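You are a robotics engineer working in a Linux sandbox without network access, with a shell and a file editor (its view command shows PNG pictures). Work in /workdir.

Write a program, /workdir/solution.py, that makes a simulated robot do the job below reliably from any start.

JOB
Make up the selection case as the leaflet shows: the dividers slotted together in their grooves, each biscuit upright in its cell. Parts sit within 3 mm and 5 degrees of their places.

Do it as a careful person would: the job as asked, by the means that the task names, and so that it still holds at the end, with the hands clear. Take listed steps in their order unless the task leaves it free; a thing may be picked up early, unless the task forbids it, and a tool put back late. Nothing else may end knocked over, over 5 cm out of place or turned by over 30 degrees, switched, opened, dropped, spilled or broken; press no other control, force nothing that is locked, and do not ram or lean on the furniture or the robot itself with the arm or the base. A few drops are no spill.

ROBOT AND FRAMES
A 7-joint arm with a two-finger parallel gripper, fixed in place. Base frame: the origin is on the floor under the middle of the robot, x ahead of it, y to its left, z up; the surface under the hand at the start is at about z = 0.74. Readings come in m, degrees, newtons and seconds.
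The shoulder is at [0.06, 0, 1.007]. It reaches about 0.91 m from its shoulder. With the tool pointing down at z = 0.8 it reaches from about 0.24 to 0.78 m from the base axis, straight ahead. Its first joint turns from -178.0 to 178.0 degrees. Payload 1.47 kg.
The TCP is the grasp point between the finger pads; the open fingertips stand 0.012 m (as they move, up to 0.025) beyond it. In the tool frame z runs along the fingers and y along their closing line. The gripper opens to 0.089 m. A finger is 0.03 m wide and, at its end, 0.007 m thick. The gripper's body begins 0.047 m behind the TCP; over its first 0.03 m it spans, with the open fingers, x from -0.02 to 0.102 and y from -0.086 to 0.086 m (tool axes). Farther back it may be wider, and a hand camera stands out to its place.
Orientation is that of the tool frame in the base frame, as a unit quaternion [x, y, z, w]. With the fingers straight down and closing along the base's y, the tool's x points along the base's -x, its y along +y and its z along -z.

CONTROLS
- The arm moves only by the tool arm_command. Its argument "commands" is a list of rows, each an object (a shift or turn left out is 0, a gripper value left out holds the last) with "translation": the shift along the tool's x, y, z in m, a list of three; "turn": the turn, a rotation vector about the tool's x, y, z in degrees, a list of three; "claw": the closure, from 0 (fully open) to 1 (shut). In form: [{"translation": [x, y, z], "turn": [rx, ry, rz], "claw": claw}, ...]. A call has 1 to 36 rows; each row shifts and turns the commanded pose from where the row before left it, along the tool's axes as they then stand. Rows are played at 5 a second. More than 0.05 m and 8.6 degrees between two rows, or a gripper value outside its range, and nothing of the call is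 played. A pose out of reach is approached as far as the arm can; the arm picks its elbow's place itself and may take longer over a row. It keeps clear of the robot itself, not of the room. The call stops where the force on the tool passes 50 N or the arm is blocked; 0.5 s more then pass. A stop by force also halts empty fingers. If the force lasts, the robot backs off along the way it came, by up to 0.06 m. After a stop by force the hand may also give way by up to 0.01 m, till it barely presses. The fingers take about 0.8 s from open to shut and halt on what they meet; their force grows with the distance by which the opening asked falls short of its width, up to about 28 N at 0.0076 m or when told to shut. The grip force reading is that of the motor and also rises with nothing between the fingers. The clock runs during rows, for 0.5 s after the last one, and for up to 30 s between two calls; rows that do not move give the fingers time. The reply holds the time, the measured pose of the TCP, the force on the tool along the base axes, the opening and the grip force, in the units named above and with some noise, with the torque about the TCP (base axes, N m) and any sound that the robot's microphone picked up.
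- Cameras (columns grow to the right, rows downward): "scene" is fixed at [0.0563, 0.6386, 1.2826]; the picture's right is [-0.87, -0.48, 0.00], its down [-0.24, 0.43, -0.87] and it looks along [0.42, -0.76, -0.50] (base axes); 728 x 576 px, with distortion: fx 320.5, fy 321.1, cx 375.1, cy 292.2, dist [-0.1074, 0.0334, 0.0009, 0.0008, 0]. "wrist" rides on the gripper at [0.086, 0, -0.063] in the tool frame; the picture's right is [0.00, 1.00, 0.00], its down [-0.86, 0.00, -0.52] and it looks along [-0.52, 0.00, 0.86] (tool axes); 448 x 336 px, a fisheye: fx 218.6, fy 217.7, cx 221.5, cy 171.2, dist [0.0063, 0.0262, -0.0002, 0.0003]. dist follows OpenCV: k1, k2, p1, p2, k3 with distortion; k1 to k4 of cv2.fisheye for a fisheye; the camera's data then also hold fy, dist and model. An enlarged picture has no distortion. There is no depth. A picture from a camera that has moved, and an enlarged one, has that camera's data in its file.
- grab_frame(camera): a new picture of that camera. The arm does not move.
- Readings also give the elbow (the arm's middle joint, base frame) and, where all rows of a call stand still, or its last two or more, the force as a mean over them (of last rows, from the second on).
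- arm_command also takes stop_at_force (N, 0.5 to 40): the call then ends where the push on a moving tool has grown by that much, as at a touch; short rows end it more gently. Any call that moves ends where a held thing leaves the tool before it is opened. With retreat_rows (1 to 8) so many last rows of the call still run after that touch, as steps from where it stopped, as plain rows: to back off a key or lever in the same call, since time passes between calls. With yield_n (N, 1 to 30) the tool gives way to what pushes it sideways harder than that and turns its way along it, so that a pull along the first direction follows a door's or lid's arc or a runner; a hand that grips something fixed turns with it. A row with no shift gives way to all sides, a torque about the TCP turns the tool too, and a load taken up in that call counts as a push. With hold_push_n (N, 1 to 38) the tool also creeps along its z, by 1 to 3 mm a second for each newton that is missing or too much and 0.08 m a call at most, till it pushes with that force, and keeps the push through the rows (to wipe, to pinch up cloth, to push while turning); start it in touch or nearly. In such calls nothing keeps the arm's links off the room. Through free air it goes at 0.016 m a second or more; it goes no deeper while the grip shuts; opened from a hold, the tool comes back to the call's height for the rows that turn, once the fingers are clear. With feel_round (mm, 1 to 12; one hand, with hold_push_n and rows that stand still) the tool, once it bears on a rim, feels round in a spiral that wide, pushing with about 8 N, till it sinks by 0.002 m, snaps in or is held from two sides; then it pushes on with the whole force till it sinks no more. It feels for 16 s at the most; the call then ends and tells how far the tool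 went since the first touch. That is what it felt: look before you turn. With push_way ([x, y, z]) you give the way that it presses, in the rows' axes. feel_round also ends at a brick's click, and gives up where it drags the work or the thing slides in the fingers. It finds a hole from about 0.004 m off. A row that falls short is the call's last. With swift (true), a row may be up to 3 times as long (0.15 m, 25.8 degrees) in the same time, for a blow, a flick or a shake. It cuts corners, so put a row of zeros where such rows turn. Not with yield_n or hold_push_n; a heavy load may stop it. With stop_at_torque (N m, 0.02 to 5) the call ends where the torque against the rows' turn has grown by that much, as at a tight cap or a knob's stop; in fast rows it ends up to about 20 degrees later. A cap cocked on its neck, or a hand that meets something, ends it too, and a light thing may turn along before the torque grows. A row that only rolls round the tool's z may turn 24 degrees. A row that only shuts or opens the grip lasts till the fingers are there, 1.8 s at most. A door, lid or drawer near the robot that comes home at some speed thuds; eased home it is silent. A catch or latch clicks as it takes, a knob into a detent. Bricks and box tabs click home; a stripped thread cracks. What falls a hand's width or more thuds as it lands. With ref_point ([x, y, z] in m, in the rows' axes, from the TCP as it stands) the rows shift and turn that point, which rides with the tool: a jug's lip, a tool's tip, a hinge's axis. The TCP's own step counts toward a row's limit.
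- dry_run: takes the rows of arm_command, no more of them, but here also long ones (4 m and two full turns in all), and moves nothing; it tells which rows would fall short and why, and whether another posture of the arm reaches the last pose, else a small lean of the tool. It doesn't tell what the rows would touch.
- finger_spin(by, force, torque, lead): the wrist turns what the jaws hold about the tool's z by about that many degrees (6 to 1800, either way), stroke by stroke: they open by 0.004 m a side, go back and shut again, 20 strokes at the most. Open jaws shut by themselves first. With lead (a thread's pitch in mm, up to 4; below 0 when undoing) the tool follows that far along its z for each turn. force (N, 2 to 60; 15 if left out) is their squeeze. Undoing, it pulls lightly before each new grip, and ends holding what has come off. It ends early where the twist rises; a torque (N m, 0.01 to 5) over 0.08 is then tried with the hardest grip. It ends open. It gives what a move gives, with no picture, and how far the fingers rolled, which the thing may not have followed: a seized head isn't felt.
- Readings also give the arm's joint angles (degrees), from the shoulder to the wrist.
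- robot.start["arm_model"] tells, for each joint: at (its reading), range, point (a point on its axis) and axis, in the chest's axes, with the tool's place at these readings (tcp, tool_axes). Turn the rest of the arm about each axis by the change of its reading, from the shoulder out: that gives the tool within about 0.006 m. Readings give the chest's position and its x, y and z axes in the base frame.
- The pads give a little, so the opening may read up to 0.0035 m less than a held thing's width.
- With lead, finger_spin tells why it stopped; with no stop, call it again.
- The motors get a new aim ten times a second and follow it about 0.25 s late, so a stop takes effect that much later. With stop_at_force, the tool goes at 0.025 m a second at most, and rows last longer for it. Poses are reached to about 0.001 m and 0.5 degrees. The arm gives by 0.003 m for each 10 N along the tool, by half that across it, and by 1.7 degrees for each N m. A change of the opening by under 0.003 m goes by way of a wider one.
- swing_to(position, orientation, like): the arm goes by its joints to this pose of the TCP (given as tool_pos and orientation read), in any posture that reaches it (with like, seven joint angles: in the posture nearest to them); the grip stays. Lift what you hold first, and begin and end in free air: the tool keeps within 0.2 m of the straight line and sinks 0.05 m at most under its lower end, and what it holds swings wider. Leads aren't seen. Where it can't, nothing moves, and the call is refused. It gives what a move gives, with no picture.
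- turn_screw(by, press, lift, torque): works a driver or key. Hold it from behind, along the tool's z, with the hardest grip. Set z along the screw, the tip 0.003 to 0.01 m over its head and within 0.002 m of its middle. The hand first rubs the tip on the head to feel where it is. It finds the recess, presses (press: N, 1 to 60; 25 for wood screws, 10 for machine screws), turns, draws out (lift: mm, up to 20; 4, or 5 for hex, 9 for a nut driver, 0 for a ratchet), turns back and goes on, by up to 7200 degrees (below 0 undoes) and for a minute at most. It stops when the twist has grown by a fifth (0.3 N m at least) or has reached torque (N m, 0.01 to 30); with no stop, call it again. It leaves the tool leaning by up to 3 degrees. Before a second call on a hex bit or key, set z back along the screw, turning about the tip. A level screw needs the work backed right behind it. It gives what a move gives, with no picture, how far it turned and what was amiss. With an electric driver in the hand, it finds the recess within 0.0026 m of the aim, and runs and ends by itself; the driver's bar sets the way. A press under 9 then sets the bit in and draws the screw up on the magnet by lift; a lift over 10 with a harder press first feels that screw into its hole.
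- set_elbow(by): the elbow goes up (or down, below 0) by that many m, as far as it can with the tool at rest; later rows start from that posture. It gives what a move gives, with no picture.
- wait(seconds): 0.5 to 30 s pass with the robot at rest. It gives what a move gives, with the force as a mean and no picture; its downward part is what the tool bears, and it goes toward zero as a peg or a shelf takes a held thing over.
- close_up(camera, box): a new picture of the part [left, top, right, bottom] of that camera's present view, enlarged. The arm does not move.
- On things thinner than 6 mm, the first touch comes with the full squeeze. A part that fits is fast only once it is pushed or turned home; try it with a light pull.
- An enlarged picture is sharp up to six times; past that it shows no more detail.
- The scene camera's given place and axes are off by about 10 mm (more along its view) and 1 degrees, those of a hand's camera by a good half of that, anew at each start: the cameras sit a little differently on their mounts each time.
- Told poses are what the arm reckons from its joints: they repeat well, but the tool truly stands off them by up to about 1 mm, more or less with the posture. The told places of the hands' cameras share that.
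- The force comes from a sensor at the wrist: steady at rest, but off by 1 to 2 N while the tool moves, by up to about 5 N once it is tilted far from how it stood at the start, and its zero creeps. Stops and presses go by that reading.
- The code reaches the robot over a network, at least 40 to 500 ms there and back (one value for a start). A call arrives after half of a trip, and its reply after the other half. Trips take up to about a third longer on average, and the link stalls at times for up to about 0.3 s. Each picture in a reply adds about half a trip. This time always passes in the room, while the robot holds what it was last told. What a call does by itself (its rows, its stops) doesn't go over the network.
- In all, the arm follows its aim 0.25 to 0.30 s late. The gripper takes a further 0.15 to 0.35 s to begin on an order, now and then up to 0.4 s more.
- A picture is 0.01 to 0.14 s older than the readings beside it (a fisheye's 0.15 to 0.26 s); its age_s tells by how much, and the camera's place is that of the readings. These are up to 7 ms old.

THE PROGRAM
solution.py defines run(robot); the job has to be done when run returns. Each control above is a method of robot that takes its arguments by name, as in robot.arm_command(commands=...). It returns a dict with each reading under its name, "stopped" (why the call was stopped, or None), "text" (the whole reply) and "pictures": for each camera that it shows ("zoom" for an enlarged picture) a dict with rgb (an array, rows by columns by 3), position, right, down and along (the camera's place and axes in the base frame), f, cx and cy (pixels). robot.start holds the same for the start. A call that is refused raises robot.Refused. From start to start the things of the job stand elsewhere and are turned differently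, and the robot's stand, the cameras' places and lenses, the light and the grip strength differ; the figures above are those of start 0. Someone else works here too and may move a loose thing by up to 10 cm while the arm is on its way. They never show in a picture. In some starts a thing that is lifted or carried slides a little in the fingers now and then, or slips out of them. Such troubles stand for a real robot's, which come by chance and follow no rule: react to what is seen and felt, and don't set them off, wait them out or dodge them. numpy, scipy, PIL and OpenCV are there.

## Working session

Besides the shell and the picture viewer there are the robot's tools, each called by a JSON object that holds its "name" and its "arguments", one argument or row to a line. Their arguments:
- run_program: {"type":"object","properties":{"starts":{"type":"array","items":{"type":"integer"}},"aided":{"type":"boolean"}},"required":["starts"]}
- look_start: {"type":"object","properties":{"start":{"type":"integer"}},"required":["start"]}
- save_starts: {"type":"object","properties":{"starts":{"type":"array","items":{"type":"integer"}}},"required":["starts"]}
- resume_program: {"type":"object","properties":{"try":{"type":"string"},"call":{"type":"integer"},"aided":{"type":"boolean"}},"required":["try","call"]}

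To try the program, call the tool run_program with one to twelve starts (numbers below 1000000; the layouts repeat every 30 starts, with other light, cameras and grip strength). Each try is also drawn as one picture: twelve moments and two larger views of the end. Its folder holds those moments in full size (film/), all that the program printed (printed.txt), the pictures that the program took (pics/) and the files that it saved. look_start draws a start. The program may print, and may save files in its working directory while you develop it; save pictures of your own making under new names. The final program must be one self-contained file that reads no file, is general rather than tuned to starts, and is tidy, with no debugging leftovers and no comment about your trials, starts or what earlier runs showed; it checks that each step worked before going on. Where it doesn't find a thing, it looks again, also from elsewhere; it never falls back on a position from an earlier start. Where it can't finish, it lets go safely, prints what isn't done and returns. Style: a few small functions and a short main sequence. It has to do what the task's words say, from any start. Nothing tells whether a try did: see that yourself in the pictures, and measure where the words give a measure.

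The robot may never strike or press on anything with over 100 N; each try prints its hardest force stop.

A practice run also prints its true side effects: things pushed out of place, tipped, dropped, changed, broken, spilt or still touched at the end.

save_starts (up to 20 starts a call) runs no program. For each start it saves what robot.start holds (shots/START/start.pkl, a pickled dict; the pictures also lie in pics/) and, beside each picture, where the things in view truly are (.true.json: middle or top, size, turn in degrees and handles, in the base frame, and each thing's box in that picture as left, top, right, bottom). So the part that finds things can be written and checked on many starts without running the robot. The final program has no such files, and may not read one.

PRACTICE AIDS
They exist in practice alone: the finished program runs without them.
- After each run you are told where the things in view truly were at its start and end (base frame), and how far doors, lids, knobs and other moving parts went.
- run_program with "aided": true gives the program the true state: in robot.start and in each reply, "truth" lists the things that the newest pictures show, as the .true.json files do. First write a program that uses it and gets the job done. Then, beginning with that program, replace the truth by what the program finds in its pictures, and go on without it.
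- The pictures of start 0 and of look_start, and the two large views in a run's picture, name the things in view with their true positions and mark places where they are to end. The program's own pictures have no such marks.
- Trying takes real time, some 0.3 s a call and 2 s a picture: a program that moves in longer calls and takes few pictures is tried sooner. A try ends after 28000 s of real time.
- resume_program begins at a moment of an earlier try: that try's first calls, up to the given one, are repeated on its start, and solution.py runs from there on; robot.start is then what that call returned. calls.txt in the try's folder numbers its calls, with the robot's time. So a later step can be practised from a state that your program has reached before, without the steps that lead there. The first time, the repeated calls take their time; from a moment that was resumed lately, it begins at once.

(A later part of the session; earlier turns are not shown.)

```bash
cd /workdir && cat p3_plan.py
```

```text
# ---------------------------------------------------------------- reach and clearance

def outward(points):
    """The bearings of the points from the shoulder."""
    return np.degrees(np.arctan2(points[..., 1], points[..., 0] - SHOULDER[0]))


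def slack(poses):
    """How much farther than these poses the arm could stretch."""
    fingers = axes(poses)[..., 2]
    wrist = poses[..., :3] - 0.2468 * fingers - SHOULDER
    along = (wrist * fingers).sum(-1)
    return 0.6488 - np.hypot(along, np.linalg.norm(np.cross(wrist, fingers), axis=-1) - 0.076)


def hand_balls(opening, with_divider):
    """Balls (x, y, z, radius) in the tool frame that cover the fingers, the hand, the camera and the wrist."""
    tip, pad = fingertip(opening), opening / 2
    balls = [(0.012, pad + 0.003, tip - 0.004, 0.004), (-0.012, pad + 0.003, tip - 0.004, 0.004),
             (0.009, pad + 0.006, tip - 0.018, 0.007), (-0.009, pad + 0.006, tip - 0.018, 0.007),
             (0, pad + 0.003, tip - 0.004, 0.004), (0, pad + 0.005, tip - 0.04, 0.016), (0, pad + 0.02, -0.035, 0.016),
             (0, 0.048 + opening / 4, -0.06, 0.018), (0, 0.02, -0.085, 0.04), (0, 0, -0.14, 0.046), (0, 0, -0.2, 0.05),
             (0, 0, -0.27, 0.065), (0.088, 0.005, -0.068, 0.025), (0.06, 0, -0.11, 0.025)]
    balls += [(x, 0, 0.02, 0.012) for x in (-0.085, -0.045, 0.045, 0.085) if with_divider]
    return np.r_[balls, np.multiply(balls, [1, -1, 1, 1])]


def outside(*excesses):
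    """The distance to a convex body from how far points are beyond each of its faces; below 0 inside it."""
    return np.linalg.norm(np.maximum(excesses, 0), axis=0) + np.minimum(np.max(excesses, axis=0), 0)


def backed(poses, distance):
    """The poses drawn back along the fingers."""
    return shifted(poses, -distance * axes(poses)[..., 2])


def reaching(point, beyond, headings, leans, rolls=(0,)):
    """The hand poses that have the point this far beyond the TCP."""
    return backed(grid(*point[:3, None], wrap(np.array(headings)), leans, rolls).reshape(-1, 6), beyond)


def hover(poses):
    return shifted(poses, 0.045 * Z)


def working_slack(poses):
    return np.minimum(slack(poses), slack(hover(poses)))


def viewpoints(pose, kind):
    """Two poses over a grasp: one shows a thing of this kind from above, the other from farther aside."""
    along, across = sides(pose[3])
    if kind in DIVIDERS and pose[4] < RAKING_LEAN:
        return shifted(pose, 0.085 * Z), shifted(pose, 0.06 * Z - 0.055 * np.sign(across @ pose[:3]) * across)
    return shifted(pose, 0.06 * Z - 0.07 * along), hover(pose)


def scoops(place):
    """The hand poses that have one finger under the top edge of a divider that lies on the case's rim."""
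    middle = np.r_[place[:2], TABLE + CASE_HEIGHT + DIVIDER_THICK / 2]
    return np.r_[reaching(middle, 0.016, [place[3]], [0], [-45]), reaching(middle, 0.016, [place[3] + 180], [0], [45])]


def rakes(place):
    """The hand poses that stretch out to put the fingertips on a far divider, toward its nearer end."""
    point = place[:3] + 0.06 * toward(place, SHOULDER)[0] + 0.014 * bearing(outward(place)) + 0.012 * Z
    return reaching(point, fingertip(0), [outward(point)], range(RAKING_LEAN, 61, 5))


def waypoints(corners, step):
    """Poses along straight lines through the corners, at most a row's length and turn apart."""
    way = [corners[0]]
    for corner in corners[1:]:
        change = corner - way[-1]
        count = int(np.ceil(max(np.linalg.norm(change[:3]) / step, np.linalg.norm(change[3:]) / 7)))
        way += list(np.linspace(way[-1], corner, count + 1)[1:])
    return np.array(way)


# ---------------------------------------------------------------- the robot and its table

class Arm:
    """The robot's moves and pictures."""

    def __init__(self, robot):
        self.robot, self.reading, self.asked = robot, robot.start, OPEN
        self.mount, self.tint, self.taken_from, self.stuck = np.zeros(6), np.ones(3), None, False

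    @property
    def pose(self):
        turn = Rotation.from_quat(self.reading['orientation']) * Rotation.from_matrix(FINGERS_DOWN)
        heading, roll, pitch = turn.as_euler('ZXY', degrees=True)
        return np.r_[self.reading['tool_pos'], heading, -pitch, roll]

    @property
    def opening(self):
        return self.reading['gripper_width']

    @property
    def holding(self):
        return self.opening > self.asked + 0.0015

    @property
    def strained(self):
        """Whether the arm has fallen short, its elbow has wandered far round or its wrist has bent over."""
        _, _, upper_arm, _, forearm, wrist, _ = self.reading['joint angles']
        return self.stuck or abs(upper_arm) > 45 or abs(forearm) > 90 or wrist < 0

    def unwind(self):
        """Swings to the pose of rest, with the elbow up and the wrist free to turn both ways."""
        self.stuck = False
        with contextlib.suppress(self.robot.Refused):
            self.reading = self.robot.swing_to(position=REST[:3].tolist(), like=EASY_JOINTS,
                                               orientation=Rotation.from_matrix(axes(REST)).as_quat().tolist())

    def play(self, rows, **options):
        """Plays the rows; tells whether a touch ended them."""
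        for first in range(0, len(rows), 36):
            self.reading = self.robot.arm_command(commands=rows[first:first + 36], **options)
            stopped = self.reading['stopped']
            if stopped and 'as was asked' in stopped:
                return True
            if stopped:
                self.reading = self.robot.wait(seconds=1)  # the fingers' reading counts only once they are at rest
                raise Trouble(stopped)
        return False

    def move(self, *corners, step=0.035, **options):
        """Goes along straight lines through the corners; tells whether a touch ended that."""
        way = waypoints([self.pose, *corners], step)
        rows = [{'translation': (axes(a).T @ (b - a)[:3]).tolist(),
                 'turn': Rotation.from_matrix(axes(a).T @ axes(b)).as_rotvec(degrees=True).tolist()}
                for a, b in zip(way, way[1:])]
        touched = self.play(rows + [{}, {}], **options)
        if not touched and np.linalg.norm(self.pose[:3] - way[-1, :3]) > 0.008:
            self.stuck = True
            raise Trouble('the arm fell short of its aim')
        return touched

    def settle(self, pose):
        """Goes to the pose and takes up most of what it is then off by."""
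        self.move(pose, step=0.02)
        error = self.pose - pose
        if np.abs(error[:3]).max() > 0.0006 or np.abs(error[3:]).max() > 0.2:
            self.move(pose + error / 2)

    def lower(self, pose, force=3):
        """Sinks gently to the pose or to a touch; tells how far above the pose it ended."""
        self.move(pose, step=0.003, stop_at_force=force)
        return self.pose[2] - pose[2]

    def grip(self, opening):
        if opening != self.asked:
            self.asked = opening
            self.play([{'claw': 1 - opening / OPEN}])

    def look(self):
        picture = self.robot.grab_frame(camera='wrist')['pictures']['wrist']
        return View(picture, self.pose, self.opening, self.mount, self.tint)


class Bench:
    """What is known of the table, and the choice of poses and ways that keep clear of what stands on it."""

    def __init__(self, arm):
        self.arm, self.case, self.leaflet, self.mishap = arm, None, None, SHOULDER
        self.views, self.loose, self.done = [], [], []

    def goal(self, part):
        offset = PITCH * np.array([part.along, part.across]) @ sides(self.case[3])
        return np.r_[self.case[:2] + offset[:2], part.foot, self.case[3] + part.turn]

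    def over_case(self, place, margin=0):
        return np.abs(relative(place, self.case)).max() < CASE_HALF + margin

    def biscuits(self):
        return [thing.place for thing in self.loose if thing.kind in TOPPINGS and thing.score > 0.3]

    def look_from(self, pose):
        """A picture from this pose, or from as near to it as the arm's reach and the leaflet allow."""
        poses = pose - np.outer(np.arange(0, 0.2, 0.005), np.eye(6)[0])
        self.travel(poses[np.argmax((slack(poses) > 0.005) & (self.clearance(poses, self.arm.opening) > 0.005))])
        return self.arm.look()

    def ease_arm(self):
        """Takes a strained arm up into free air and unwinds it."""
        if self.arm.strained:
            with contextlib.suppress(Trouble):
                self.travel(np.r_[REST[:3], self.arm.pose[3:]])
            self.arm.unwind()

    def scan(self, shift):
        """Pictures the whole table from above, and finds the case and the leaflet."""
        self.views = []
        for y in np.linspace(-0.27, 0.39, 4)[::-1 if self.arm.pose[1] > 0.06 else 1]:
            self.views.append(self.look_from(np.array([0.6 - abs(shift), y + shift, 1.02, 90, 15, 0])))
        self.find_furniture()
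        self.ease_arm()

    def spot(self, kind, middle, span):
        thing = next(candidates(kind, self.views, middle, span), None)
        if thing is None or thing.score < 0.2:
            raise Trouble(f'the {kind} is not to be seen')
        return thing.place

    def find_furniture(self):
        """Finds the case, and the leaflet that stands beyond it."""
        case = measure('case', self.spot('case', BENCH_MIDDLE, (*BENCH_SPAN[:2], 45)), self.views).place
        case[3] = grain_yaw(case, self.views) if self.case is None else self.case[3] + wrap(case[3] - self.case[3], 90)
        self.leaflet = self.spot('leaflet', np.r_[case[0] + 0.3, BENCH_MIDDLE[1:]], (0.25, BENCH_SPAN[1], 24))
        self.case = case

    def case_views(self):
        """Pictures of the whole case from two opposite sides."""
        headings = (90, -90) if self.arm.pose[3] > 0 else (-90, 90)
        return [self.look_from(np.r_[self.case[:2], 0.9, heading, 0, 0]) for heading in headings]

    def track_case(self, views):
        """Measures the case afresh in close views; tells whether it is still where it was."""
        seen = measure('case', self.case, views)
        steady = apart(seen.place, self.case) < 0.003
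        if seen.score >= SEEN:
            self.case = seen.place
        return seen.score >= SEEN and steady

    def tune_camera(self, shift):
        """Learns the camera's colour cast from the grey table, and its true place on the hand from the case."""
        self.scan(shift)
        rgb = np.concatenate([view.picture['rgb'][20:200, 60:330].reshape(-1, 3) for view in self.views]) + 1.0
        self.arm.tint = np.median(rgb / rgb[:, 1:2], axis=0)
        views = [View(view.picture, view.pose, view.opening, np.zeros(6), self.arm.tint)
                 for view in self.views + self.case_views()]
        mount, self.case = calibrate(views, self.case)
        if not all(self.track_case([view]) for view in views[-2:]):
            raise Trouble('the views of the case disagree')
        self.arm.mount, self.views, self.case = mount, views[:-2], None
        self.find_furniture()
        self.list_loose([*STANDING, *TOPPINGS])

    def survey(self, shift=0.0):
        """Looks afresh for all the parts that are still wanted, however they stand or lie."""
        self.scan(shift)
        wanted = {part.kind for part in PARTS if part not in self.done}
        self.list_loose([kind for kind in (*DIVIDERS, *TOPPINGS, *TUMBLED) if kind.split()[-1] in wanted])

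    def list_loose(self, kinds):
        """Lists the likeliest places for each kind; a stray one is likelier where the hand last lost it."""
        self.loose = []
        for kind in kinds:
            found = [Thing(kind, place, score + 0.15 * (kind not in TOPPINGS and apart(place, self.mishap) < 0.1))
                     for _, place, score in search(kind, self.views)]
            for thing in itertools.islice(filter(self.plausible, sorted(found, key=lambda thing: -thing.score)), 4):
                self.loose.append(thing)

    def is_fixture(self, thing):
        """Whether the thing may be a wall of the case, or a part that is already in its place."""
        fixtures = self.done + [Part('black', *wall) for wall in CASE_WALLS]
        alike = STANDING if thing.kind in DIVIDERS else TOPPINGS if thing.kind in TUMBLED else [thing.kind]
        return any(coincide(thing, self.goal(part)) for part in fixtures if part.kind in alike)

    def plausible(self, thing):
        """Rules out the leaflet's prints, what is built into the case, and what is listed already."""
        kind, place, score = thing
        back, side = relative(place, self.leaflet)
        if back > -0.02 and abs(side) < LEAFLET_HALF + 0.02:
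            return False
        if self.is_fixture(thing) and not (kind in FALLEN and score > 0.42):
            return False
        if kind not in DIVIDERS:
            return kind in TUMBLED or has_topping(kind, place, self.views)
        rivals = [other for other in self.loose if other.kind == kind or other.score > score]
        return not any(coincide(thing, rival.place) for rival in rivals)

    def take_guess(self, kind):
        """The likeliest loose thing of this kind, struck off the list: one on the case first, a hemmed-in one last."""
        def urgency(thing):
            on_case = self.over_case(thing.place, 0.07 * (kind in STANDING))
            neighbours = [other.place for other in self.loose if other.kind == HEMMED_BY.get(thing.kind)]
            hemmed_in = any(apart(neighbour, thing.place) < 0.055 for neighbour in neighbours[:2])
            return thing.score + (thing.score > 0.32) * (0.3 + 0.3 * on_case - 0.3 * hemmed_in)

        best = max((thing for thing in self.loose if thing.kind.endswith(kind)), key=urgency, default=None)
        self.loose = [thing for thing in self.loose if thing is not best]
        return best

    def free_spot(self, place, grasp):
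        """A plain piece of table or tray, within easy reach, to which a far or tumbled biscuit can be brought."""
        right = min(other[1] for other in self.biscuits() + [place])
        plane = grid(np.arange(0.45, 0.78, 0.003), np.arange(right - 0.03, place[1] + 0.15, 0.003), [TABLE])[:, :, 0]
        shade = np.log(np.nan_to_num(top_view(self.views, plane))[..., 2] + 10)
        rough = ndimage.maximum_filter(ndimage.gaussian_gradient_magnitude(shade, 1), 21, mode='constant', cval=1)
        spots, rough = plane[::2, ::2].reshape(-1, 3), rough[::2, ::2].ravel()
        poses = shifted(np.tile(grasp, (len(spots), 1)), spots - place[:3])
        cost = self.effort(poses, 0.054, place) + 1000 * rough + 100 * np.abs(apart(spots, SHOULDER) - 0.6)
        return np.r_[spots[cost.argmin()], 0]

    def corner(self, kind):
        """A level rest for a dropped divider: across the case's nearest corner, where a finger gets under its edge."""
        rests = [Part(kind, *1.11 * sides(turn)[1, :2], turn, TABLE + CASE_HEIGHT) for turn in range(45, 360, 90)]
        return min(rests, key=lambda rest: apart(self.goal(rest), SHOULDER))

    def clearance(self, poses, opening, target=None):
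        """The hand's room in each pose: from the leaflet and, near a target, from the low things round that."""
        if self.leaflet is None:
            return np.ones(len(poses))
        balls = hand_balls(opening, opening < 0.025)
        points = poses[:, None, :3] + balls[:, :3] @ axes(poses).swapaxes(1, 2)
        height = points[..., 2] - TABLE
        back, side = np.moveaxis(relative(points, self.leaflet), -1, 0)
        cos, sin, _ = bearing(LEAFLET_SLANT)
        gaps = [outside(height * sin - back * cos, np.abs(side) - LEAFLET_HALF, height - LEAFLET_HEIGHT) - 0.006]
        if target is not None:
            gaps.append(height + 0.004)
            gaps += [outside(apart(points, other) - BISCUIT_RADIUS, points[..., 2] - other[2] - BISCUIT_HEIGHT)
                     for other in self.biscuits() if apart(other, target) > 0.025]
            if not self.over_case(target):
                gaps.append(outside(np.abs(relative(points, self.case)).max(-1) - CASE_HALF, height - CASE_HEIGHT))
        return (np.min(gaps, axis=0) - balls[:, 3]).min(1)

    def can_work(self, poses, opening):
        """Which of the poses the arm can take without touching the leaflet."""
        untwisted = np.abs(poses[:, 3] - outward(poses)) <= 140
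        return (self.clearance(poses, opening) > -0.004) & (working_slack(poses) > 0.006) & untwisted

    def effort(self, poses, opening, target):
        """How awkward it is to work on the target in each pose; FORBIDDEN or more where it can't be done."""
        room = np.minimum(self.clearance(poses, opening, target), self.clearance(hover(poses), opening, target))
        cramped = np.maximum(0.008 - room, 0) + np.maximum(0.01 - working_slack(poses), 0)
        heading, lean, roll = poses.T[3:]
        turning = np.abs(np.abs(heading) - 90) + np.abs(heading - self.arm.pose[3])
        barred = ~self.can_work(poses, opening)
        return np.abs(lean) + 5 * np.abs(roll) + 0.02 * turning + 4000 * cramped + FORBIDDEN * barred

    def choose(self, poses, opening, target, extra=0):
        if not self.can_work(poses, opening).any():
            raise OutOfReach('the hand cannot get there')
        return poses[(self.effort(poses, opening, target) + extra).argmin()]

    def travel(self, goal):
        """Takes the shortest way, over the things on the table, that leaves the leaflet alone."""
        def cost(corners):
            way = waypoints(corners, 0.015)
            cramped = np.maximum(0.02 - self.clearance(way, self.arm.opening), 0)
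            strained = 5 * np.maximum(0.003 - slack(way), 0) + np.maximum(0.22 - apart(way, SHOULDER), 0)
            return apart(way[1:], way[:-1]).sum() + 2000 * ((cramped + strained) ** 2).sum()

        first, last = (shifted(pose, max(TRAVEL_HEIGHT - pose[2], 0) * Z) for pose in (self.arm.pose, goal))
        detours = [0 * Z] + [length * bearing(angle) for length in (0.05, 0.12, 0.22) for angle in (180, 215)]
        ways = ([first, shifted(first, a), shifted(last, b), last] for a in detours for b in detours)
        self.arm.move(*min(ways, key=cost), goal)
```

```bash
cd /workdir && cat p4_job.py; cat inj_case.py; cat build.py; cat p9_log.py
```

```text
# ---------------------------------------------------------------- handling

# The hand poses in which a thing can be taken, the fingers' opening as they come, squeeze and leave, and the widest
# opening that they can show with nothing but that thing between them.
Hold = namedtuple('Hold', 'poses wide shut free widest', defaults=[0.046])
BY_FACES, BY_EDGES = (0.026, 0.0, 0.02, 0.0065), (0.033, 0.02, 0.033, 0.0265)


def hold_for(bench, thing):
    kind, place, _ = thing
    foot, lengthwise = place[:3], place[3] + np.array([0, 180])
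    if kind in STANDING:
        return Hold(reaching(foot + 0.018 * Z, 0.014, lengthwise, range(0, 36, 5), (0, -3, 3)), *BY_FACES)
    if kind in FALLEN:
        poses = reaching(foot - 0.004 * Z, 0.0247, lengthwise, range(0, RAKING_LEAN, 5))
        return Hold(poses if bench.can_work(poses, BY_EDGES[0]).any() else rakes(place), *BY_EDGES)
    if bench.over_case(place) and kind in TUMBLED and place[3]:  # on its side it stands out over the dividers
        tips, headings = np.r_[foot[:2], CASE_FLOOR + 0.023], place[3] + np.arange(0, 360, 90)
        return Hold(reaching(tips, 0.0245, headings, range(0, 21, 5)), 0.058, 0.018, 0.054)
    if bench.over_case(place) and foot[2] < CASE_FLOOR + 0.01:
        inward = -np.clip(wrap(relative(place, bench.case), PITCH), -0.0025, 0.0025) @ sides(bench.case[3])
        tips, headings = np.r_[foot[:2], CASE_FLOOR + 0.0185] + inward, bench.case[3] + np.arange(0, 360, 90)
        return Hold(reaching(tips, 0.0237, headings, range(0, 21, 5)), 0.0425, 0.032, 0.0425)
    if kind in TUMBLED:
        return Hold(reaching(foot + 0.015 * Z, 0.016, lengthwise, (-15, 20, 40, 60)), 0.064, 0.033, 0.054)
    headings = range(-150, 151, 10)
    return Hold(np.r_[reaching(foot + 0.0155 * Z, 0.0237, headings, range(0, 21, 5)),
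                      reaching(foot + 0.0175 * Z, 0.018, headings, range(25, 71, 5))], 0.054, 0.034, 0.0425)


def landings(thing, grasp, goal):
    """The hand poses that bring a thing, taken with this grasp, onto the goal."""
    kind, place, _ = thing
    if kind in FALLEN:
        turns = np.array([180 * (abs(wrap(grasp[3] - place[3])) > 90)])
    else:
        turns = np.arange(0, 360, 180 if kind in STANDING else 90)
    held = (grasp[:3] - place[:3]) @ sides(grasp[3])[0], grasp[2] - place[2] - 0.012
    turned = grid(wrap(goal[3] + turns), [grasp[4]], (0, -3, 3) if kind in STANDING else [0]).reshape(-1, 3)
    offsets = Rotation.from_euler('ZX', turned[:, ::2], degrees=True).apply([held[0], 0, held[1]])
    return np.c_[goal[:3] + 0.012 * Z + offsets, turned]


def plan_grasp(bench, thing, part):
    """The grasp that suits both the taking and the placing, and has the thing midway between the fingers."""
    hold, goal = hold_for(bench, thing), bench.goal(bench.corner(thing.kind) if thing.kind in FALLEN else part)
    ends = np.concatenate([landings(thing, grasp, goal) for grasp in hold.poses])
    placing = bench.effort(ends, hold.free, goal).reshape(len(hold.poses), -1).min(1)
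    askew = np.array([abs(relative(thing.place, grasp)[1]) for grasp in hold.poses])
    extra = np.minimum(placing, 100) + 20000 * np.maximum(askew - 0.0014, 0)
    return bench.choose(hold.poses, hold.wide, thing.place, extra)


def approach(arm, bench, guess, part, sidestep):
    """Confirms and measures a thing from two sides. Gives it, with the hand near its grasp, or else None."""
    def look_at(thing, which):
        pose = viewpoints(plan_grasp(bench, thing, part), part.kind)[which]
        return bench.look_from(shifted(pose, sidestep * bearing(pose[3]) + abs(sidestep) * Z))

    arm.grip(hold_for(bench, guess).wide)
    above = look_at(guess, 0)
    cup = next(cups(guess.kind, [above], guess.place, (0.05, 0.05)), None) if guess.kind in TUMBLED else None
    kinds = [kind for kind in SEARCHES if kind.endswith(part.kind)]
    thing = max((sight(kind, guess.place, above) for kind in kinds), key=lambda thing: thing.score)
    if thing.kind in FALLEN and thing.score >= (1.6 * SEEN if bench.is_fixture(thing) else SEEN):
        return thing
    if thing.score < SEEN or bench.is_fixture(thing):
        return cup
    aside = look_at(thing, 1)
    if bench.over_case(thing.place):
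        bench.track_case([above, aside])
    thing = triangulate(thing, above, aside)
    return thing if thing.score >= SEEN and is_genuine(thing, above, aside) else cup


def guesses(bench, kind):
    """Where a thing of this kind may be: first as last known, then as fresh looks round the table suggest."""
    for shift, count in ((None, 1), (0.0, 4), (0.075, 6), (-0.075, 8)):
        if shift is not None:
            bench.survey(shift)
        yield from filter(None, (bench.take_guess(kind) for _ in range(count)))


def find(arm, bench, part):
    """Goes to a thing of the part's kind. Glare or shadow can hide it, so a likely place gets several looks."""
    for guess in guesses(bench, part.kind):
        for sidestep in (0, 0.03, -0.03) if guess.score > 0.35 else [0]:
            with contextlib.suppress(OutOfReach):
                thing = approach(arm, bench, guess, part, sidestep)
                if thing:
                    return thing
    raise Missing('it is not to be found within reach')


def sits_at(thing, goal, tolerance):
    kind, place, score = thing
    aligned = kind in TOPPINGS or abs(wrap(place[3] - goal[3], 360 if kind in FALLEN else 180)) < 5
    down = place[2] - goal[2] < (0.004 if kind in STANDING else 0.025 if kind in FALLEN else 0.01)
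    return score >= SEEN and aligned and down and apart(place, goal) < tolerance


def release(arm, opening):
    arm.grip(opening)
    arm.move(backed(arm.pose, 0.022), hover(arm.pose), step=0.02)


def pick(arm, bench, hold, grasps, leeway=0.01):
    """Tries the grasps in turn, each to within the leeway of its depth, and lifts. Gives the pose that took hold."""
    for grasp in grasps:
        bench.travel(hover(grasp))
        arm.grip(hold.wide)
        arm.settle(backed(grasp, 0.012 + leeway))
        short = arm.lower(grasp, force=4)
        if short < leeway:
            if short > 0.0015:
                arm.move(shifted(arm.pose, 0.0005 * Z))
            arm.grip(hold.shut)
        if arm.holding and arm.opening < hold.widest:
            arm.taken_from = arm.pose, hold.wide
            arm.move(shifted(arm.pose, 0.025 * Z), step=0.01)
            return arm.taken_from[0]
        release(arm, hold.wide)
    raise EmptyHanded('the fingers did not get hold of it')


def set_down(arm, bench, pose, opening):
    bench.travel(hover(pose))
    arm.lower(shifted(pose, -0.006 * Z))
    release(arm, opening)


def put_aside(arm, bench, thing, grasp):
    """Sets a held biscuit down where it is easy to take; a tumbled one gets a quarter turn on the way."""
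    if thing.kind in TUMBLED:
        grasp = reaching(thing.place[:3] + 0.012 * Z, 0.016, [0], [62])[0]
    spot = bench.free_spot(thing.place, grasp)
    set_down(arm, bench, shifted(grasp, spot[:3] - thing.place[:3]), 0.054)
    return Thing(thing.kind, spot, 1.0)


def carry(arm, bench, part, thing, grasp, opening):
    """Brings the held thing over its goal, and gives its landing pose once the case is seen to be there."""
    def landing():
        return bench.choose(landings(thing, grasp, bench.goal(part)), opening, bench.goal(part))

    for attempt in range(8):
        views = [bench.look_from(pose) for pose in viewpoints(landing(), 'case')]
        if not arm.holding:
            raise Trouble('it slipped out of the fingers')
        if bench.track_case(views):
            return landing()
        if attempt % 3 == 2:
            bench.survey()
    raise Trouble('the case cannot be measured')


def slot_in(arm, landing):
    """Pushes a divider home; where it catches, it is tried a little farther along."""
    for nudge in (0, 0.0015, -0.0015, 0.003, -0.003):
        aim = shifted(landing, nudge * bearing(landing[3]) - 0.002 * Z)
        arm.settle(shifted(aim, 0.038 * Z))
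        height = arm.lower(aim, force=5)
        for _ in range(2):
            if height > 0.006:
                height = arm.lower(aim, force=6)
        if height < 0.01:
            break


def stand_in(arm, landing):
    """Lowers a thing in the case, as deep as the fingers fit between the walls."""
    tips = landing[2] + fingertip(arm.opening) * axes(landing)[2, 2] - CASE_FLOOR
    aim = shifted(landing, max(0.018 - tips, 0) * Z)
    arm.settle(shifted(aim, 0.03 * Z))
    if arm.lower(aim) > 0.009 and arm.lower(aim) > 0.009:
        raise Trouble('something is in its way in the case')
    if apart(arm.pose, aim) > 0.0004:
        arm.move(np.r_[aim[:2], arm.pose[2:]])


def feel(arm, bench, pose):
    """Lowers the shut fingertips onto what is under this pose; tells at what height they touch."""
    arm.grip(0.0)
    bench.travel(hover(pose))
    arm.lower(shifted(pose, -0.02 * Z))
    return arm.pose[2]


def drag(arm, bench, pose, shift, press=0.003):
    """Draws what is under this pose along, with the fingertips pressed on it or hooked behind its wall."""
    feel(arm, bench, pose)
    pressed = shifted(arm.pose, -press * Z)
    arm.move(pressed, shifted(pressed, shift), step=0.003, stop_at_force=12)
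    arm.move(hover(arm.pose))


def drag_clear(arm, bench, grasp):
    """Feels which side of a fallen divider is blocked, and draws it the other way."""
    away = min(np.outer([0.02, -0.02], sides(grasp[3])[1]), key=lambda side: feel(arm, bench, shifted(grasp, side)))
    drag(arm, bench, grasp, 0.8 * away)


def get_case_in_reach(arm, bench):
    """Draws the case a little nearer if the arm does not reach all the places in it."""
    holds = [hold_for(bench, Thing(part.kind, bench.goal(part), 1.0)) for part in PARTS]
    spare = min(working_slack(hold.poses).max() for hold in holds)
    if spare < 0.01:
        yaw = wrap(bench.case[3], 90)
        floor = np.r_[bench.case[:2], CASE_FLOOR] - 0.078 * bearing(yaw)
        pose = reaching(floor, fingertip(0), [yaw + 90], [0])[0]
        drag(arm, bench, pose, (spare - 0.03) * bearing(yaw), press=-0.004)
        bench.survey()


def rescue(arm, bench, thing):
    """Lays or stands a dropped divider across a corner of the case. Gives it as it should then be."""
    hold, rest = hold_for(bench, thing), bench.corner(thing.kind)
    middle = plan_grasp(bench, thing, rest)
    if middle[4] >= RAKING_LEAN:
        drag(arm, bench, middle, -0.035 * bearing(middle[3]))
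        raise OutOfReach('it had to be drawn nearer first')
    aside, deeper = [0.05, 0.0035] @ sides(middle[3]), -0.015 * Z * (thing.kind in FALLEN)
    grasps = np.array([shifted(middle, shift) for shift in (0 * Z, deeper, deeper + aside, deeper - aside)])
    try:
        grasp = pick(arm, bench, hold, grasps[bench.can_work(grasps, hold.wide)], leeway=0.035)
    except EmptyHanded:
        if thing.kind in FALLEN:
            drag_clear(arm, bench, middle)
        raise
    arm.move(hover(arm.pose))
    if not bench.can_work(landings(thing, grasp, bench.goal(rest)), hold.free).any():
        rest = rest._replace(turn=rest.turn + 180)  # from there it is turned round with a better grasp
    set_down(arm, bench, carry(arm, bench, rest, thing, grasp, hold.free), hold.free)
    return Thing(thing.kind, bench.goal(rest), 1.0)


def stand_up(arm, bench, kind, place):
    """Turns a divider that lies across the case's corner onto its edge there. Gives it as it should then be."""
    hold, rest = Hold(scoops(place), *BY_FACES), bench.goal(bench.corner(kind))
    grasp = bench.choose(hold.poses, hold.wide, place)
    upright = np.r_[rest[:3] + 0.032 * Z, grasp[3], 0, 0]
    bench.travel(hover(upright))
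    pick(arm, bench, hold, [grasp], leeway=0.02)
    set_down(arm, bench, upright, hold.free)
    return Thing(kind, rest, 1.0)


def bring(arm, bench, part, thing):
    """Takes the thing to the part's place, or to a halt on the way there. Gives it as it should then stand."""
    astray = thing.kind in FALLEN or thing.kind in STANDING and thing.place[2] > RACK_FLOOR + 0.004
    if astray and not sits_at(thing, bench.goal(bench.corner(thing.kind)), 0.007):
        return rescue(arm, bench, thing)
    if thing.kind in FALLEN:
        return stand_up(arm, bench, part.kind, thing.place)
    hold = hold_for(bench, thing)
    grasp = pick(arm, bench, hold, [plan_grasp(bench, thing, part)])
    if thing.kind in TUMBLED or thing.kind in TOPPINGS and grasp[4] > 22:  # such a lean does not fit into a cell
        return put_aside(arm, bench, thing, grasp)
    if part.kind in TOPPINGS and apart(thing.place, bench.goal(part)) < 0.015:  # it only has to be centred
        landing = min(landings(thing, grasp, bench.goal(part)), key=lambda pose: abs(pose[3] - grasp[3]))
    else:
        landing = carry(arm, bench, part, thing, grasp, hold.free)
    (slot_in if part.kind in STANDING else stand_in)(arm, landing)
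    release(arm, hold.free)
    return Thing(part.kind, bench.goal(part), 1.0)


def free_hand(arm, bench):
    """Puts back what a failed step left in the hand; an arm that stays strained does so without turning it."""
    bench.ease_arm()
    if arm.holding:
        pose, opening = arm.taken_from
        set_down(arm, bench, np.r_[pose[:3], arm.pose[3:]] if arm.strained else pose, opening)
        bench.ease_arm()


def title(part):
    return f'{part.kind} {"divider" if part.kind in STANDING else "biscuit"} for place {part.along, part.across}'


def install(arm, bench, part, closeness=0.0021):
    """Fetches the part and puts it in the case, till it is seen to sit in its place; tells whether it does."""
    for attempt in range(20):
        try:
            free_hand(arm, bench)
            if part.kind in STANDING:
                get_case_in_reach(arm, bench)
            thing = find(arm, bench, part)
            tolerance = 0.02 if part.kind in STANDING else closeness + 0.0004 * (attempt > 8)
            if thing.kind == part.kind and sits_at(thing, bench.goal(part), tolerance):
                bench.done.append(part)
                return True
            moved = bring(arm, bench, part, thing)
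            bench.loose.append(moved)
        except Trouble as trouble:
            print(f'{title(part)}: {trouble}')
            if isinstance(trouble, Missing):
                break
            bench.loose, bench.mishap = [], arm.pose
    return False


# ---------------------------------------------------------------- the job

def get_ready(arm, bench):
    arm.unwind()
    for shift in (0.0, 0.0, 0.06):
        with contextlib.suppress(Trouble):
            return bench.tune_camera(shift)
    raise Trouble('the case cannot be made out')


def fill_case(arm, bench):
    for part in PARTS:
        if part not in bench.done and not install(arm, bench, part) and part.kind in STANDING:
            raise Trouble('the biscuits cannot go in without the dividers')


def look_over(arm, bench):
    """Checks the filled case, and sees again to each biscuit that no longer seems to sit in its place."""
    free_hand(arm, bench)
    arm.grip(OPEN)
    views = bench.case_views()
    if not bench.track_case(views):
        bench.survey()
    for part in [part for part in bench.done if part.kind in TOPPINGS
                 and not sits_at(measure(part.kind, bench.goal(part), views), bench.goal(part), 0.0022)]:
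        bench.done.remove(part)
        bench.loose.append(Thing(part.kind, bench.goal(part), 1.0))
        install(arm, bench, part, closeness=0.0026)


def run(robot):
    arm = Arm(robot)
    bench = Bench(arm)
    try:
        get_ready(arm, bench)
        fill_case(arm, bench)
        look_over(arm, bench)
    except Exception as trouble:  # whatever it is, the hand still has to be freed and taken clear
        print(f'Stopped: {trouble}')
    with contextlib.suppress(Trouble, robot.Refused):
        free_hand(arm, bench)
        bench.travel(REST)
    left = [title(part) for part in PARTS if part not in bench.done]
    print('Not done: ' + ', '.join(left) if left else 'The selection case is made up.')
_rng=None; _G['dropped']=set(); _carry=carry; _SEED=0
_hook(_g,"approach",after=lambda r,*a:r and r.kind in TUMBLED and _w("  top_to_left CUP",len(_G['log'])-1,_err(r)))
def carry(arm,bench,part,thing,grasp,opening):
    global _rng
    _rng=_rng or np.random.default_rng(int(arm.robot.start['pictures']['wrist']['rgb'].sum())+_SEED)
    if part.kind not in TOPPINGS or part in _G['dropped']: return _carry(arm,bench,part,thing,grasp,opening)
    _G['dropped'].add(part); g=bench.goal(part)
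    a,b=viewpoints(bench.choose(landings(thing,grasp,g),opening,g),'case'); u=_rng.uniform(0.45,0.8); way=bearing(_rng.uniform(0,360))
    pose=shifted(b,(_rng.uniform(0.012,0.03)*way+_rng.uniform(0,0.02)*Z))
    bench.travel(pose if bench.can_work(pose[None],0.05)[0] else a+u*(b-a))
    arm.play([{'claw':1-(arm.opening+0.008)/OPEN},{},{},{}]); arm.play([{'claw':1-arm.asked/OPEN}]); p0=arm.pose; bench.look_from(a); bench.travel(p0)
    t=_true(part.kind,p0); _w('PRINT DROPPED',part.kind,t and ((relative(np.array(t['centre']),g)*1e3).round(),t['tilt'],t['foot_top_z']))
    raise Trouble('injected')
import sys
s=''.join(open(f).read() for f in ('p1_core.py','p2_see.py','p3_plan.py','p4_job.py'))
if sys.argv[1:]!=['final']: s+=open('p9_log.py').read().replace('#INJECT',''.join(open(f).read() for f in sys.argv[1:]))
open('solution.py','w').write(s); compile(s,'solution.py','exec'); print(s.count('\n'),'lines')


# ================= development only =================
import pickle as _pk, traceback as _tb, time as _time
np.set_printoptions(suppress=True, linewidth=220, precision=4)
_N={'selection case':'case','cream divider':'cream','black divider':'black','lemon round':'lemon','jam drop':'jam','chocolate cup':'chocolate','pistachio macaron':'pistachio','iced gem':'gem'}
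_f=open('trace.txt','w'); _G={'truth':[],'log':[],'t':0,'tag':''}; _print=print
def _w(*a): _print('%6.1f'%_G['t'],*a,file=_f,flush=True)
def print(*a): _w('PRINT',*a)
def _true(kind,p):
    T=[t for t in _G['truth'] if _N.get(t['name'])==kind.split()[-1]]
    return min(T,key=lambda t:np.hypot(*(np.array(t['centre'][:2])-p[:2]))) if T else None
def _err(th):
    t=_true(th.kind,th.place); s='%s %s s%.2f'%(th.kind,th.place,th.score)
    if t: s+=' err %s dyaw %.1f tilt %s'%(((th.place[:3]-np.r_[t['centre'][:2],t['foot_top_z'][0]])*1e3).round(1),wrap(th.place[3]-t['yaw'],180)*(th.kind not in TOPPINGS),t['tilt'])
    return s
def _hook(owner,name,before=None,after=None):
    get=(lambda:owner[name]) if isinstance(owner,dict) else (lambda:getattr(owner,name))
    try: fn=get()
    except (KeyError,AttributeError): return
    def g(*a,**k):
        if before: before(*a,**k)
        old=_G['tag']; _G['tag']=old+'/'+name
        try: r=fn(*a,**k)
        finally: _G['tag']=old
        if after: after(r,*a,**k)
        return r
    owner.__setitem__(name,g) if isinstance(owner,dict) else setattr(owner,name,g)
class _Robot:
    def __init__(s,r): s.r=r; s.start=r.start; s.Refused=r.Refused
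    def __getattr__(s,n):
        def g(**k):
            r=getattr(s.r,n)(**k); _G['t']=r.get('time_s',_G['t'])
            if r.get('truth') and n=='grab_frame': _G['truth']=r['truth']
            if 'short' in r['text']: _w('SHORT',r['text'][:300],r['joint angles'])
            if 'thud' in r['text'] or 'click' in r['text']: _w('SOUND',r['text'][-120:])
            if r.get('stopped') and 'as was asked' not in r['stopped']: _w('STOP',r['stopped'][:80],r['tool_pos'],r['gripper_width'])
            return r
        return g
def _looked(v,arm):
    _G['log'].append(dict(v.picture,rgb=cv2.imencode('.png',v.picture['rgb'])[1],tag=_G['tag'],part=tuple(_G.get('part',())),pose=v.pose,width=v.opening,mount=arm.mount,tint=arm.tint,truth=_G['truth'],time=_G['t'],joints=arm.reading['joint angles']))
_g=globals()
_hook(Arm,'look',after=_looked)
_hook(Bench,'__init__',after=lambda r,b,a:_G.update(bench=b,arm=a))
_hook(Arm,'lower',after=lambda r,a,p,**k:_w('   lower',((a.pose-p)[:3]*1e3).round(1),a.reading['ft_force']))
_hook(Bench,'scan',before=lambda *a:_w('scan'))
_hook(Bench,'list_loose',after=lambda r,b,*a:_w('loose',' '.join('%s(%.2f,%.2f)%.2f'%(t.kind[:3]+t.kind[4:7]*(' ' in t.kind),*t.place[:2],t.score) for t in b.loose)))
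_hook(Bench,'free_spot',after=lambda r,*a:_w('  spot',r))
_hook(_g,'calibrate',after=lambda r,*a:_w('cal',r))
_hook(_g,'measure',after=lambda r,*a,**k:'sight' in _G['tag'] or 'triang' in _G['tag'] or _w('  measure',len(_G['log'])-1,_G['tag'].split('/')[-1],_err(r)))
_hook(_g,'sight',after=lambda r,*a,**k:_w('  sight',len(_G['log'])-1,_err(r)))
_hook(_g,'triangulate',after=lambda r,*a,**k:_w('  tri',len(_G['log'])-1,_err(r)))
_hook(Arm,'unwind',before=lambda a:_w('UNWIND',a.pose.round(2),a.reading['joint angles']),after=lambda r,a:a.strained and _w('PRINT REFUSED SWING'))
_hook(_g,'stand_in',after=lambda r,a,p:_w('   stood',((a.pose-p)[:3]*1e3).round(1)))
_hook(_g,'install',before=lambda a,b,p,**k:(_G.update(part=p),_w('INSTALL',tuple(p))))
_hook(_g,'pick',after=lambda r,a,*x,**k:_w('  picked',r,a.opening,a.reading['grasp_force']))
_hook(_g,'sits_at',after=lambda r,t,g,tol:apart(t.place,g)<0.03 and _w('  SITS',r,t.kind,(np.r_[relative(t.place,g),t.place[2]-g[2]]*1e3).round(1),'s%.2f'%t.score))
_hook(_g,'approach',after=lambda r,*a:r and r.kind in FALLEN and _w('  top_to_left',r.place,round(r.score,2),{k:v for k,v in (_true(r.kind,r.place) or {}).items() if k in('tilt','foot_top_z')}))
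for _n in ('set_down','look_over','drag_clear','drag','rescue'): _hook(_g,_n,before=lambda *a,_n=_n,**k:_w('  '+_n.upper()))
#INJECT
_run=run
def run(robot):
    try:
        _run(_Robot(robot)); _G['arm'].look(); b=_G['bench']; C=_true('case',b.case)
        if C:
            b.case=np.r_[C['centre'][:2],TABLE,b.case[3]+wrap(C['yaw']-b.case[3],180)]; o=[]
            for p in PARTS:
                g=b.goal(p); t=_true(p.kind,g); o.append((np.linalg.norm(np.r_[t['centre'][:2],t['foot_top_z'][0]]-g[:3])*1e3,t['tilt']) if t else (999,0))
            _w('END',np.array(o)[:,0].round(1),'tilt',np.array(o)[:,1].max(),'cpu',round(_time.process_time()))
    except Exception: _w('CRASH',_tb.format_exc())
    finally: _pk.dump(_G['log'],open('log.pkl','wb'))
```

```bash
cd /workdir && cat t_tum.py mk_tum.py dev.py inj_res.py rep2.py ed.py; grep -h picked runs/051_*/trace.txt | awk '$(NF-1)>0.03{print $(NF-1), $NF}' | sort -k2 -n | awk 'NR%12==1'
```

```text
from dev import *
D=pickle.load(open('tum.pkl','rb'))
for j,p in enumerate(D): p['rgb']=cv2.imdecode(p['rgb'],1); p['j']=j
def crop(p,txt=''):
    c=np.array(p['t']['centre']); pl=c+grid(*[np.arange(-.036,.0359,.0006)]*2,[0])[:,:,0]; im=V(p).colours(pl); im=255*(im/np.percentile(im,99.5))**0.8
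    im=np.clip(im,0,255).astype(np.uint8)[...,::-1].copy(); cv2.putText(im,'%d:%d %s'%(p['j'],p['t']['tilt'],txt),(1,10),0,0.35,(255,255,255),1); return im
def sheet(ims,n=11):
    while len(ims)%n: ims.append(ims[0]*0)
    cv2.imwrite('/tmp/a.png',np.vstack([np.hstack(ims[i:i+n]) for i in range(0,len(ims),n)]))
if __name__=='__main__': sheet([crop(p) for p in sorted(D,key=lambda p:(p['kind'],p['t']['tilt'])) if p['on'] and p['n']==1 and p['run']>'053'][:66])
from dev import *
import glob
D=[]
for f in sorted(glob.glob('runs/0[2-9]*/log.pkl')):
    r=f.split('/')[1]
    if r<'053' and 'CUP' not in open(f.replace('log.pkl','trace.txt')).read(): continue
    L=logs(r)[r]; seen={}
    for p in L:
        if 'approach' not in p.get('tag','') or 'width' not in p: continue
        cs=[place(t) for t in p['truth'] if t['name']=='selection case']
        for t in p['truth']:
            k=N.get(t['name'])
            if k not in TOPPINGS or t['tilt']<15: continue
            c=np.array(t['centre']); d=apart(c,np.array(p['position'])); key=(k,tuple((c*250).round()),t['tilt']//8)
            if d<0.06 and V(p).shows(c+0.022*bearing(np.arange(0,360,30))).all() and seen.get(key,0)<2:
                seen[key]=seen.get(key,0)+1; on=bool(cs) and np.abs(relative(c,cs[0])).max()<0.1
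                D.append(dict({q:p[q] for q in p if q!='truth'},kind=k,t=t,d=d,on=on,n=seen[key],case=cs[0] if cs else None,rgb=cv2.imencode('.png',p['rgb'])[1]))
pickle.dump(D,open('tum.pkl','wb')); print(len(D),sum(p['on'] for p in D))
import pickle,numpy as np,cv2,sys,time
from mont import mont
np.set_printoptions(suppress=True, linewidth=220, precision=2)
for f in ('p1_core.py','p2_see.py','p3_plan.py'):
    try: exec(compile(open(f).read(),f,'exec'))
    except FileNotFoundError: pass
def data():
    F=pickle.load(open('fish.pkl','rb')); M=pickle.load(open('mounts.pkl','rb'))
    for r in F:
        for p in F[r]: p['mount'],p['tint']=M[r]; p['run']=r[9:]
    return F
def V(p,cal=True): return View(p,p['pose'],p['width'],p['mount']*cal,p['tint'])
def place(t): return np.r_[t['centre'][:2],t['foot_top_z'][0],t['yaw']]
def true(p,name,near=None):
    near=p['pose'] if near is None else near
    return min((place(t) for t in p['truth'] if t['name']==name),key=lambda q:apart(q,near))
N={'selection case':'case','cream divider':'cream','black divider':'black','lemon round':'lemon','jam drop':'jam','chocolate cup':'chocolate','pistachio macaron':'pistachio','iced gem':'gem'}
def logs(*pre):
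    import glob
    from lib import load
    out={}
    for q in pre:
        for d in sorted(glob.glob(f'runs/{q}*')):
            r=d[5:]; out[r]=load(r)
            for i,p in enumerate(out[r]): p['mount'],p['tint']=out[r][-1]['mount'],out[r][-1]['tint']; p['run']=r; p['i']=i
    return out
def truths(p,kind): return [place(t) for t in p['truth'] if N.get(t['name'])==kind]
def scans(L):
    S=[p for p in L if p['tag'].endswith('scan')]; return [S[i:i+4] for i in range(0,len(S)-3,4)]
def bgr(p): return p['rgb'][...,::-1].copy()
def crop(p,c,R=30,k=3,pts=()):
    v=V(p); c=v.pixels(c).round().astype(int)
    im=cv2.resize(cv2.getRectSubPix(bgr(p),(2*R+1,2*R+1),(float(c[0]),float(c[1]))),None,fx=k,fy=k,interpolation=cv2.INTER_CUBIC)
    for q in (v.pixels(pts) if len(pts) else ()): cv2.circle(im,tuple(((q-c+R+0.5)*k-0.5).round().astype(int)),1,(255,0,0),-1)
    return im
def pics(run,width=OPEN):
    """The wrist pictures of a run without a log, as log entries."""
    import glob,json
    out=[]; C=np.array([[0,1,0],[-0.857,0,-0.515],[-0.515,0,0.857]]).T
    for f in sorted(glob.glob(f'runs/{run}/pics/*wrist.png'),key=lambda f:int(f.split('/')[-1].split('_')[0]))[1:]:
        p=json.load(open(f[:-3]+'json')); p['rgb']=cv2.imread(f)[...,::-1].copy()
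        T=Rotation.from_matrix(np.stack([p[k] for k in ('right','down','along')],1)@C.T)
        h,r,pi=(T*Rotation.from_matrix(FINGERS_DOWN)).as_euler('ZXY',degrees=True)
        p.update(pose=np.r_[p['position']-T.apply(CAMERA_ON_HAND),h,-pi,r],width=width,mount=np.zeros(6),tint=np.ones(3)); out.append(p)
    rgb=np.concatenate([p['rgb'][20:200,60:330].reshape(-1,3) for p in out[:4]])+1.0
    for p in out: p['tint']=np.median(rgb/rgb[:,1:2],axis=0)
    return out
_fill=fill_case
def fill_case(arm,bench):
    C=_true('case',bench.case); bench.case[3]+=round((C['yaw']-bench.case[3])/90)*90
    for p in PARTS:
        t=_true(p.kind,bench.goal(p))
        if t and apart(np.array(t['centre']),bench.goal(p))<0.004: bench.done.append(p)
    bench.survey(); _fill(arm,bench)
import sys,glob,re
for f in sorted(glob.glob(f'runs/{sys.argv[1]}*/trace.txt'),key=lambda f:int(re.search(r'start(\d+)',f)[1])):
    o=f.split('/')[1]; line=''
    for l in open(f):
        if 'INSTALL' in l or 'END' in l:
            if len(line.split())>int(sys.argv[2]): o+='\n  '+line
            line=l[:6].strip().split('.')[0]+re.sub(r"[ ']",'',l[14:]).split(',0,0.746')[0].strip()
        elif 'DROPPED' in l: line+=' D'+re.sub(r'array|[ ()]+',' ',l.split('DROPPED')[1].split(None,1)[1]).strip().replace(' ','')
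        elif 'CUP' in l: line+=' cup'+l.split('tilt')[-1].strip()[:3].strip('.')
        elif ' picked' in l: line+=' P%.0f'%(float(l.split()[-2])*1e3)
        elif 'PRINT' in l and 'injected' not in l: line+=' !'+l.split(':')[-1].strip().replace(' ','_').replace('the_','')[:14]
        elif 'SITS' in l and 'LOOK' not in line: line+=' ok' if 'True' in l else ' off'
        elif 'LOOK_OVER' in l: line+=' LOOK'
        elif l.strip().endswith('scan'): line+=' s'
        if 'END' in l or 'CRASH' in l or 'Not done' in l or 'Stopped' in l: o+='\n '+l.strip()[:150]
    print(o)
def sub(f,a,b):
    s=open(f).read(); assert s.count(a)>=1,(f,a); open(f,'w').write(s.replace(a,b,1))
def between(f,a,b,new):
    s=open(f).read(); i=s.index(a); j=s.index(b,i) if b else len(s); open(f,'w').write(s[:i]+new+s[j:])
0.0389 8.1
0.0396 11.1
0.04 12.0
0.0392 13.5
0.0395 14.0
0.0396 15.0
0.04 15.8
0.0389 16.3
0.0388 16.7
0.0395 21.2
```

```bash
cd /workdir && diff <(cat old2/p2_see.py old2/p3_plan.py old2/p4_job.py) <(cat p2_see.py p3_plan.py p4_job.py) | grep '^<' ; cat mk_bis.py t_up3.py
```

```text
< TUMBLED = {'tumbled lemon': 51, 'tumbled jam': 1, 'tumbled chocolate': 15, 'tumbled pistachio': 95, 'tumbled gem': -16}
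<     height, radius, low, high = TOPPINGS[kind]
<     disc = np.multiply.outer(np.linspace(0.2, 0.6, 4) * radius, bearing(np.arange(0, 360, 20)))
<     colour = chroma(top_view(views, place[:3] + disc + height * Z)).mean()
<     return low < np.angle(colour, deg=True) < high and abs(colour) > 0.06
< def flank_fits(thing, view):
<     """Whether a black divider is dark from the side, unlike a shadow, and a lemon round has dough under its top."""
<     if kind == 'black':
<         face = grid(np.linspace(-0.08, 0.08, 33), [0.002], [0.012, 0.016, 0.02]) @ [*toward(place, view.eye), Z]
<         return np.median(view.colours(place[:3] + face)[..., 1]) < 0.42 * np.median(view.rgb[..., 1])
<     x, y, _ = view.eye - place[:3]
<     band = place[:3] + front + np.multiply.outer(np.arange(0.015, 0.025, 0.0005), [Z])
<     return kind != 'lemon' or np.angle(chroma(view.colours(band)).mean(1), deg=True).min() < 45
<             yaw = np.degrees(np.arctan2(*directions[::-1, 0])) if variances[1] > 1.4 * variances[0] else 0
<             yield Thing(kind, np.r_[points.mean(0), middle[2], yaw], 0.2)
<         """Lists the likeliest places for each kind; a divider is likelier where the hand last lost something."""
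<             found = [Thing(kind, place, score + 0.15 * (kind in DIVIDERS and apart(place, self.mishap) < 0.1))
<     return thing if thing.score >= SEEN and flank_fits(thing, aside) else cup
from dev import *
import glob,os
from multiprocessing import Pool
def pack(p): return dict({q:p[q] for q in p if q!='truth'},rgb=cv2.imencode('.png',p['rgb'])[1])
def sample(a,b,k,t):
    A,B=V(a),V(b); c=np.array(t['centre']); g=np.r_[c[:2],min(t['foot_top_z'][0],0.746),0]
    if not A.shows(c+0.012*Z+0.021*bearing(np.arange(0,360,30))).all(): return []
    s=sight(k,g,A); return [dict(a=pack(a),b=pack(b),kind=k,t=t,sight=tuple(s),tri=tuple(triangulate(s,A,B) if s.score>0.1 else s))]
def one(f):
    r=f.split('/')[1]; D=[]; rng=np.random.default_rng(len(r)+int(r.split('start')[1].split('_')[0]))
    try: L=logs(r)[r]
    except Exception as e: return []
    for a,b in zip(L,L[1:]):
        if 'approach' not in a.get('tag','') or 'approach' not in b.get('tag','') or 'width' not in a: continue
        for t in a['truth']:
            k=N.get(t['name'])
            if k not in TOPPINGS or a.get('part',[0])[0]!=k: continue
            d,e=(np.hypot(*(np.array(t['centre'][:2])-p['position'][:2])) for p in (a,b))
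            if d<e-0.03 and apart(b['pose'],np.array(t['centre']))<0.045 and any(u['centre']==t['centre'] for u in b['truth']) and (t['tilt']>8 or r[:2]=='05' or rng.random()<0.25): D+=sample(a,b,k,t)
    return D
if __name__=='__main__':
    with Pool(2) as P: D=sum(P.map(one,sorted(glob.glob('runs/0[2-9]*/log.pkl'))),[])
    L=pickle.load(open('l6001.pkl','rb'))
    for i,j in ((69,70),(71,74),(73,74),(101,105),(102,103),(104,105),(106,107)): D+=sample(dict(L[i],run='6001',i=i),L[j],'pistachio',dict(centre=[0.526,0.204,0.765],tilt=90,foot_top_z=[0.746,0.785]))
    pickle.dump(D,open('bis.pkl','wb'))
    from collections import Counter
    print(sorted(Counter((p['kind'],int(np.digitize(p['t']['tilt'],[8,60,130]))) for p in D).items()))
exec(open('t_up2.py').read().split('def metrics')[0])
def frac(v,t):
    kind,place,score=t; h,rad,lo,hi=TOPPINGS[kind]; disc=np.multiply.outer(np.linspace(0.25,0.85,5)*rad,bearing(np.arange(0,360,10))); hue=np.angle(chroma(v.colours(place[:3]+disc+h*Z)),deg=True)
    return np.mean((hue>lo)&(hue<hi))
for k in TOPPINGS:
    o=[k]
    for name,lo,hi,q in (('up',-1,8,[0,2,10]),('tilt',8,60,[0,50]),('side',60,130,[50,100]),('down',130,181,[50,100])):
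        M=[frac(v,t) for kk,tilt,v,t in S if kk==k and lo<tilt<=hi and (t.score>0.1 or name=='down')]
        if M: o+=[name,np.percentile(M,q).round(2)]
    print(*o)
def dough(p):
    v=V(dict(p['b'],rgb=cv2.imdecode(p['b']['rgb'],1))); place=p['tri'][1]; x,y,_=v.eye-place[:3]
    front = 0.019 * bearing(np.degrees(np.arctan2(y, x)) + np.arange(-30, 31, 3))
    band = place[:3] + front + np.multiply.outer(np.arange(0.015, 0.025, 0.0005), [Z])
    h=np.angle(chroma(v.colours(band)).mean(1), deg=True); return h[np.abs(h-33).argmin()]
for k in TOPPINGS: print(k,np.percentile([dough(p) for p in D if p['kind']==k and p['t']['tilt']<30],[0,2,98,100]),np.array([dough(p) for p in D if p['kind']==k and p['t']['tilt']>60]).round())
```

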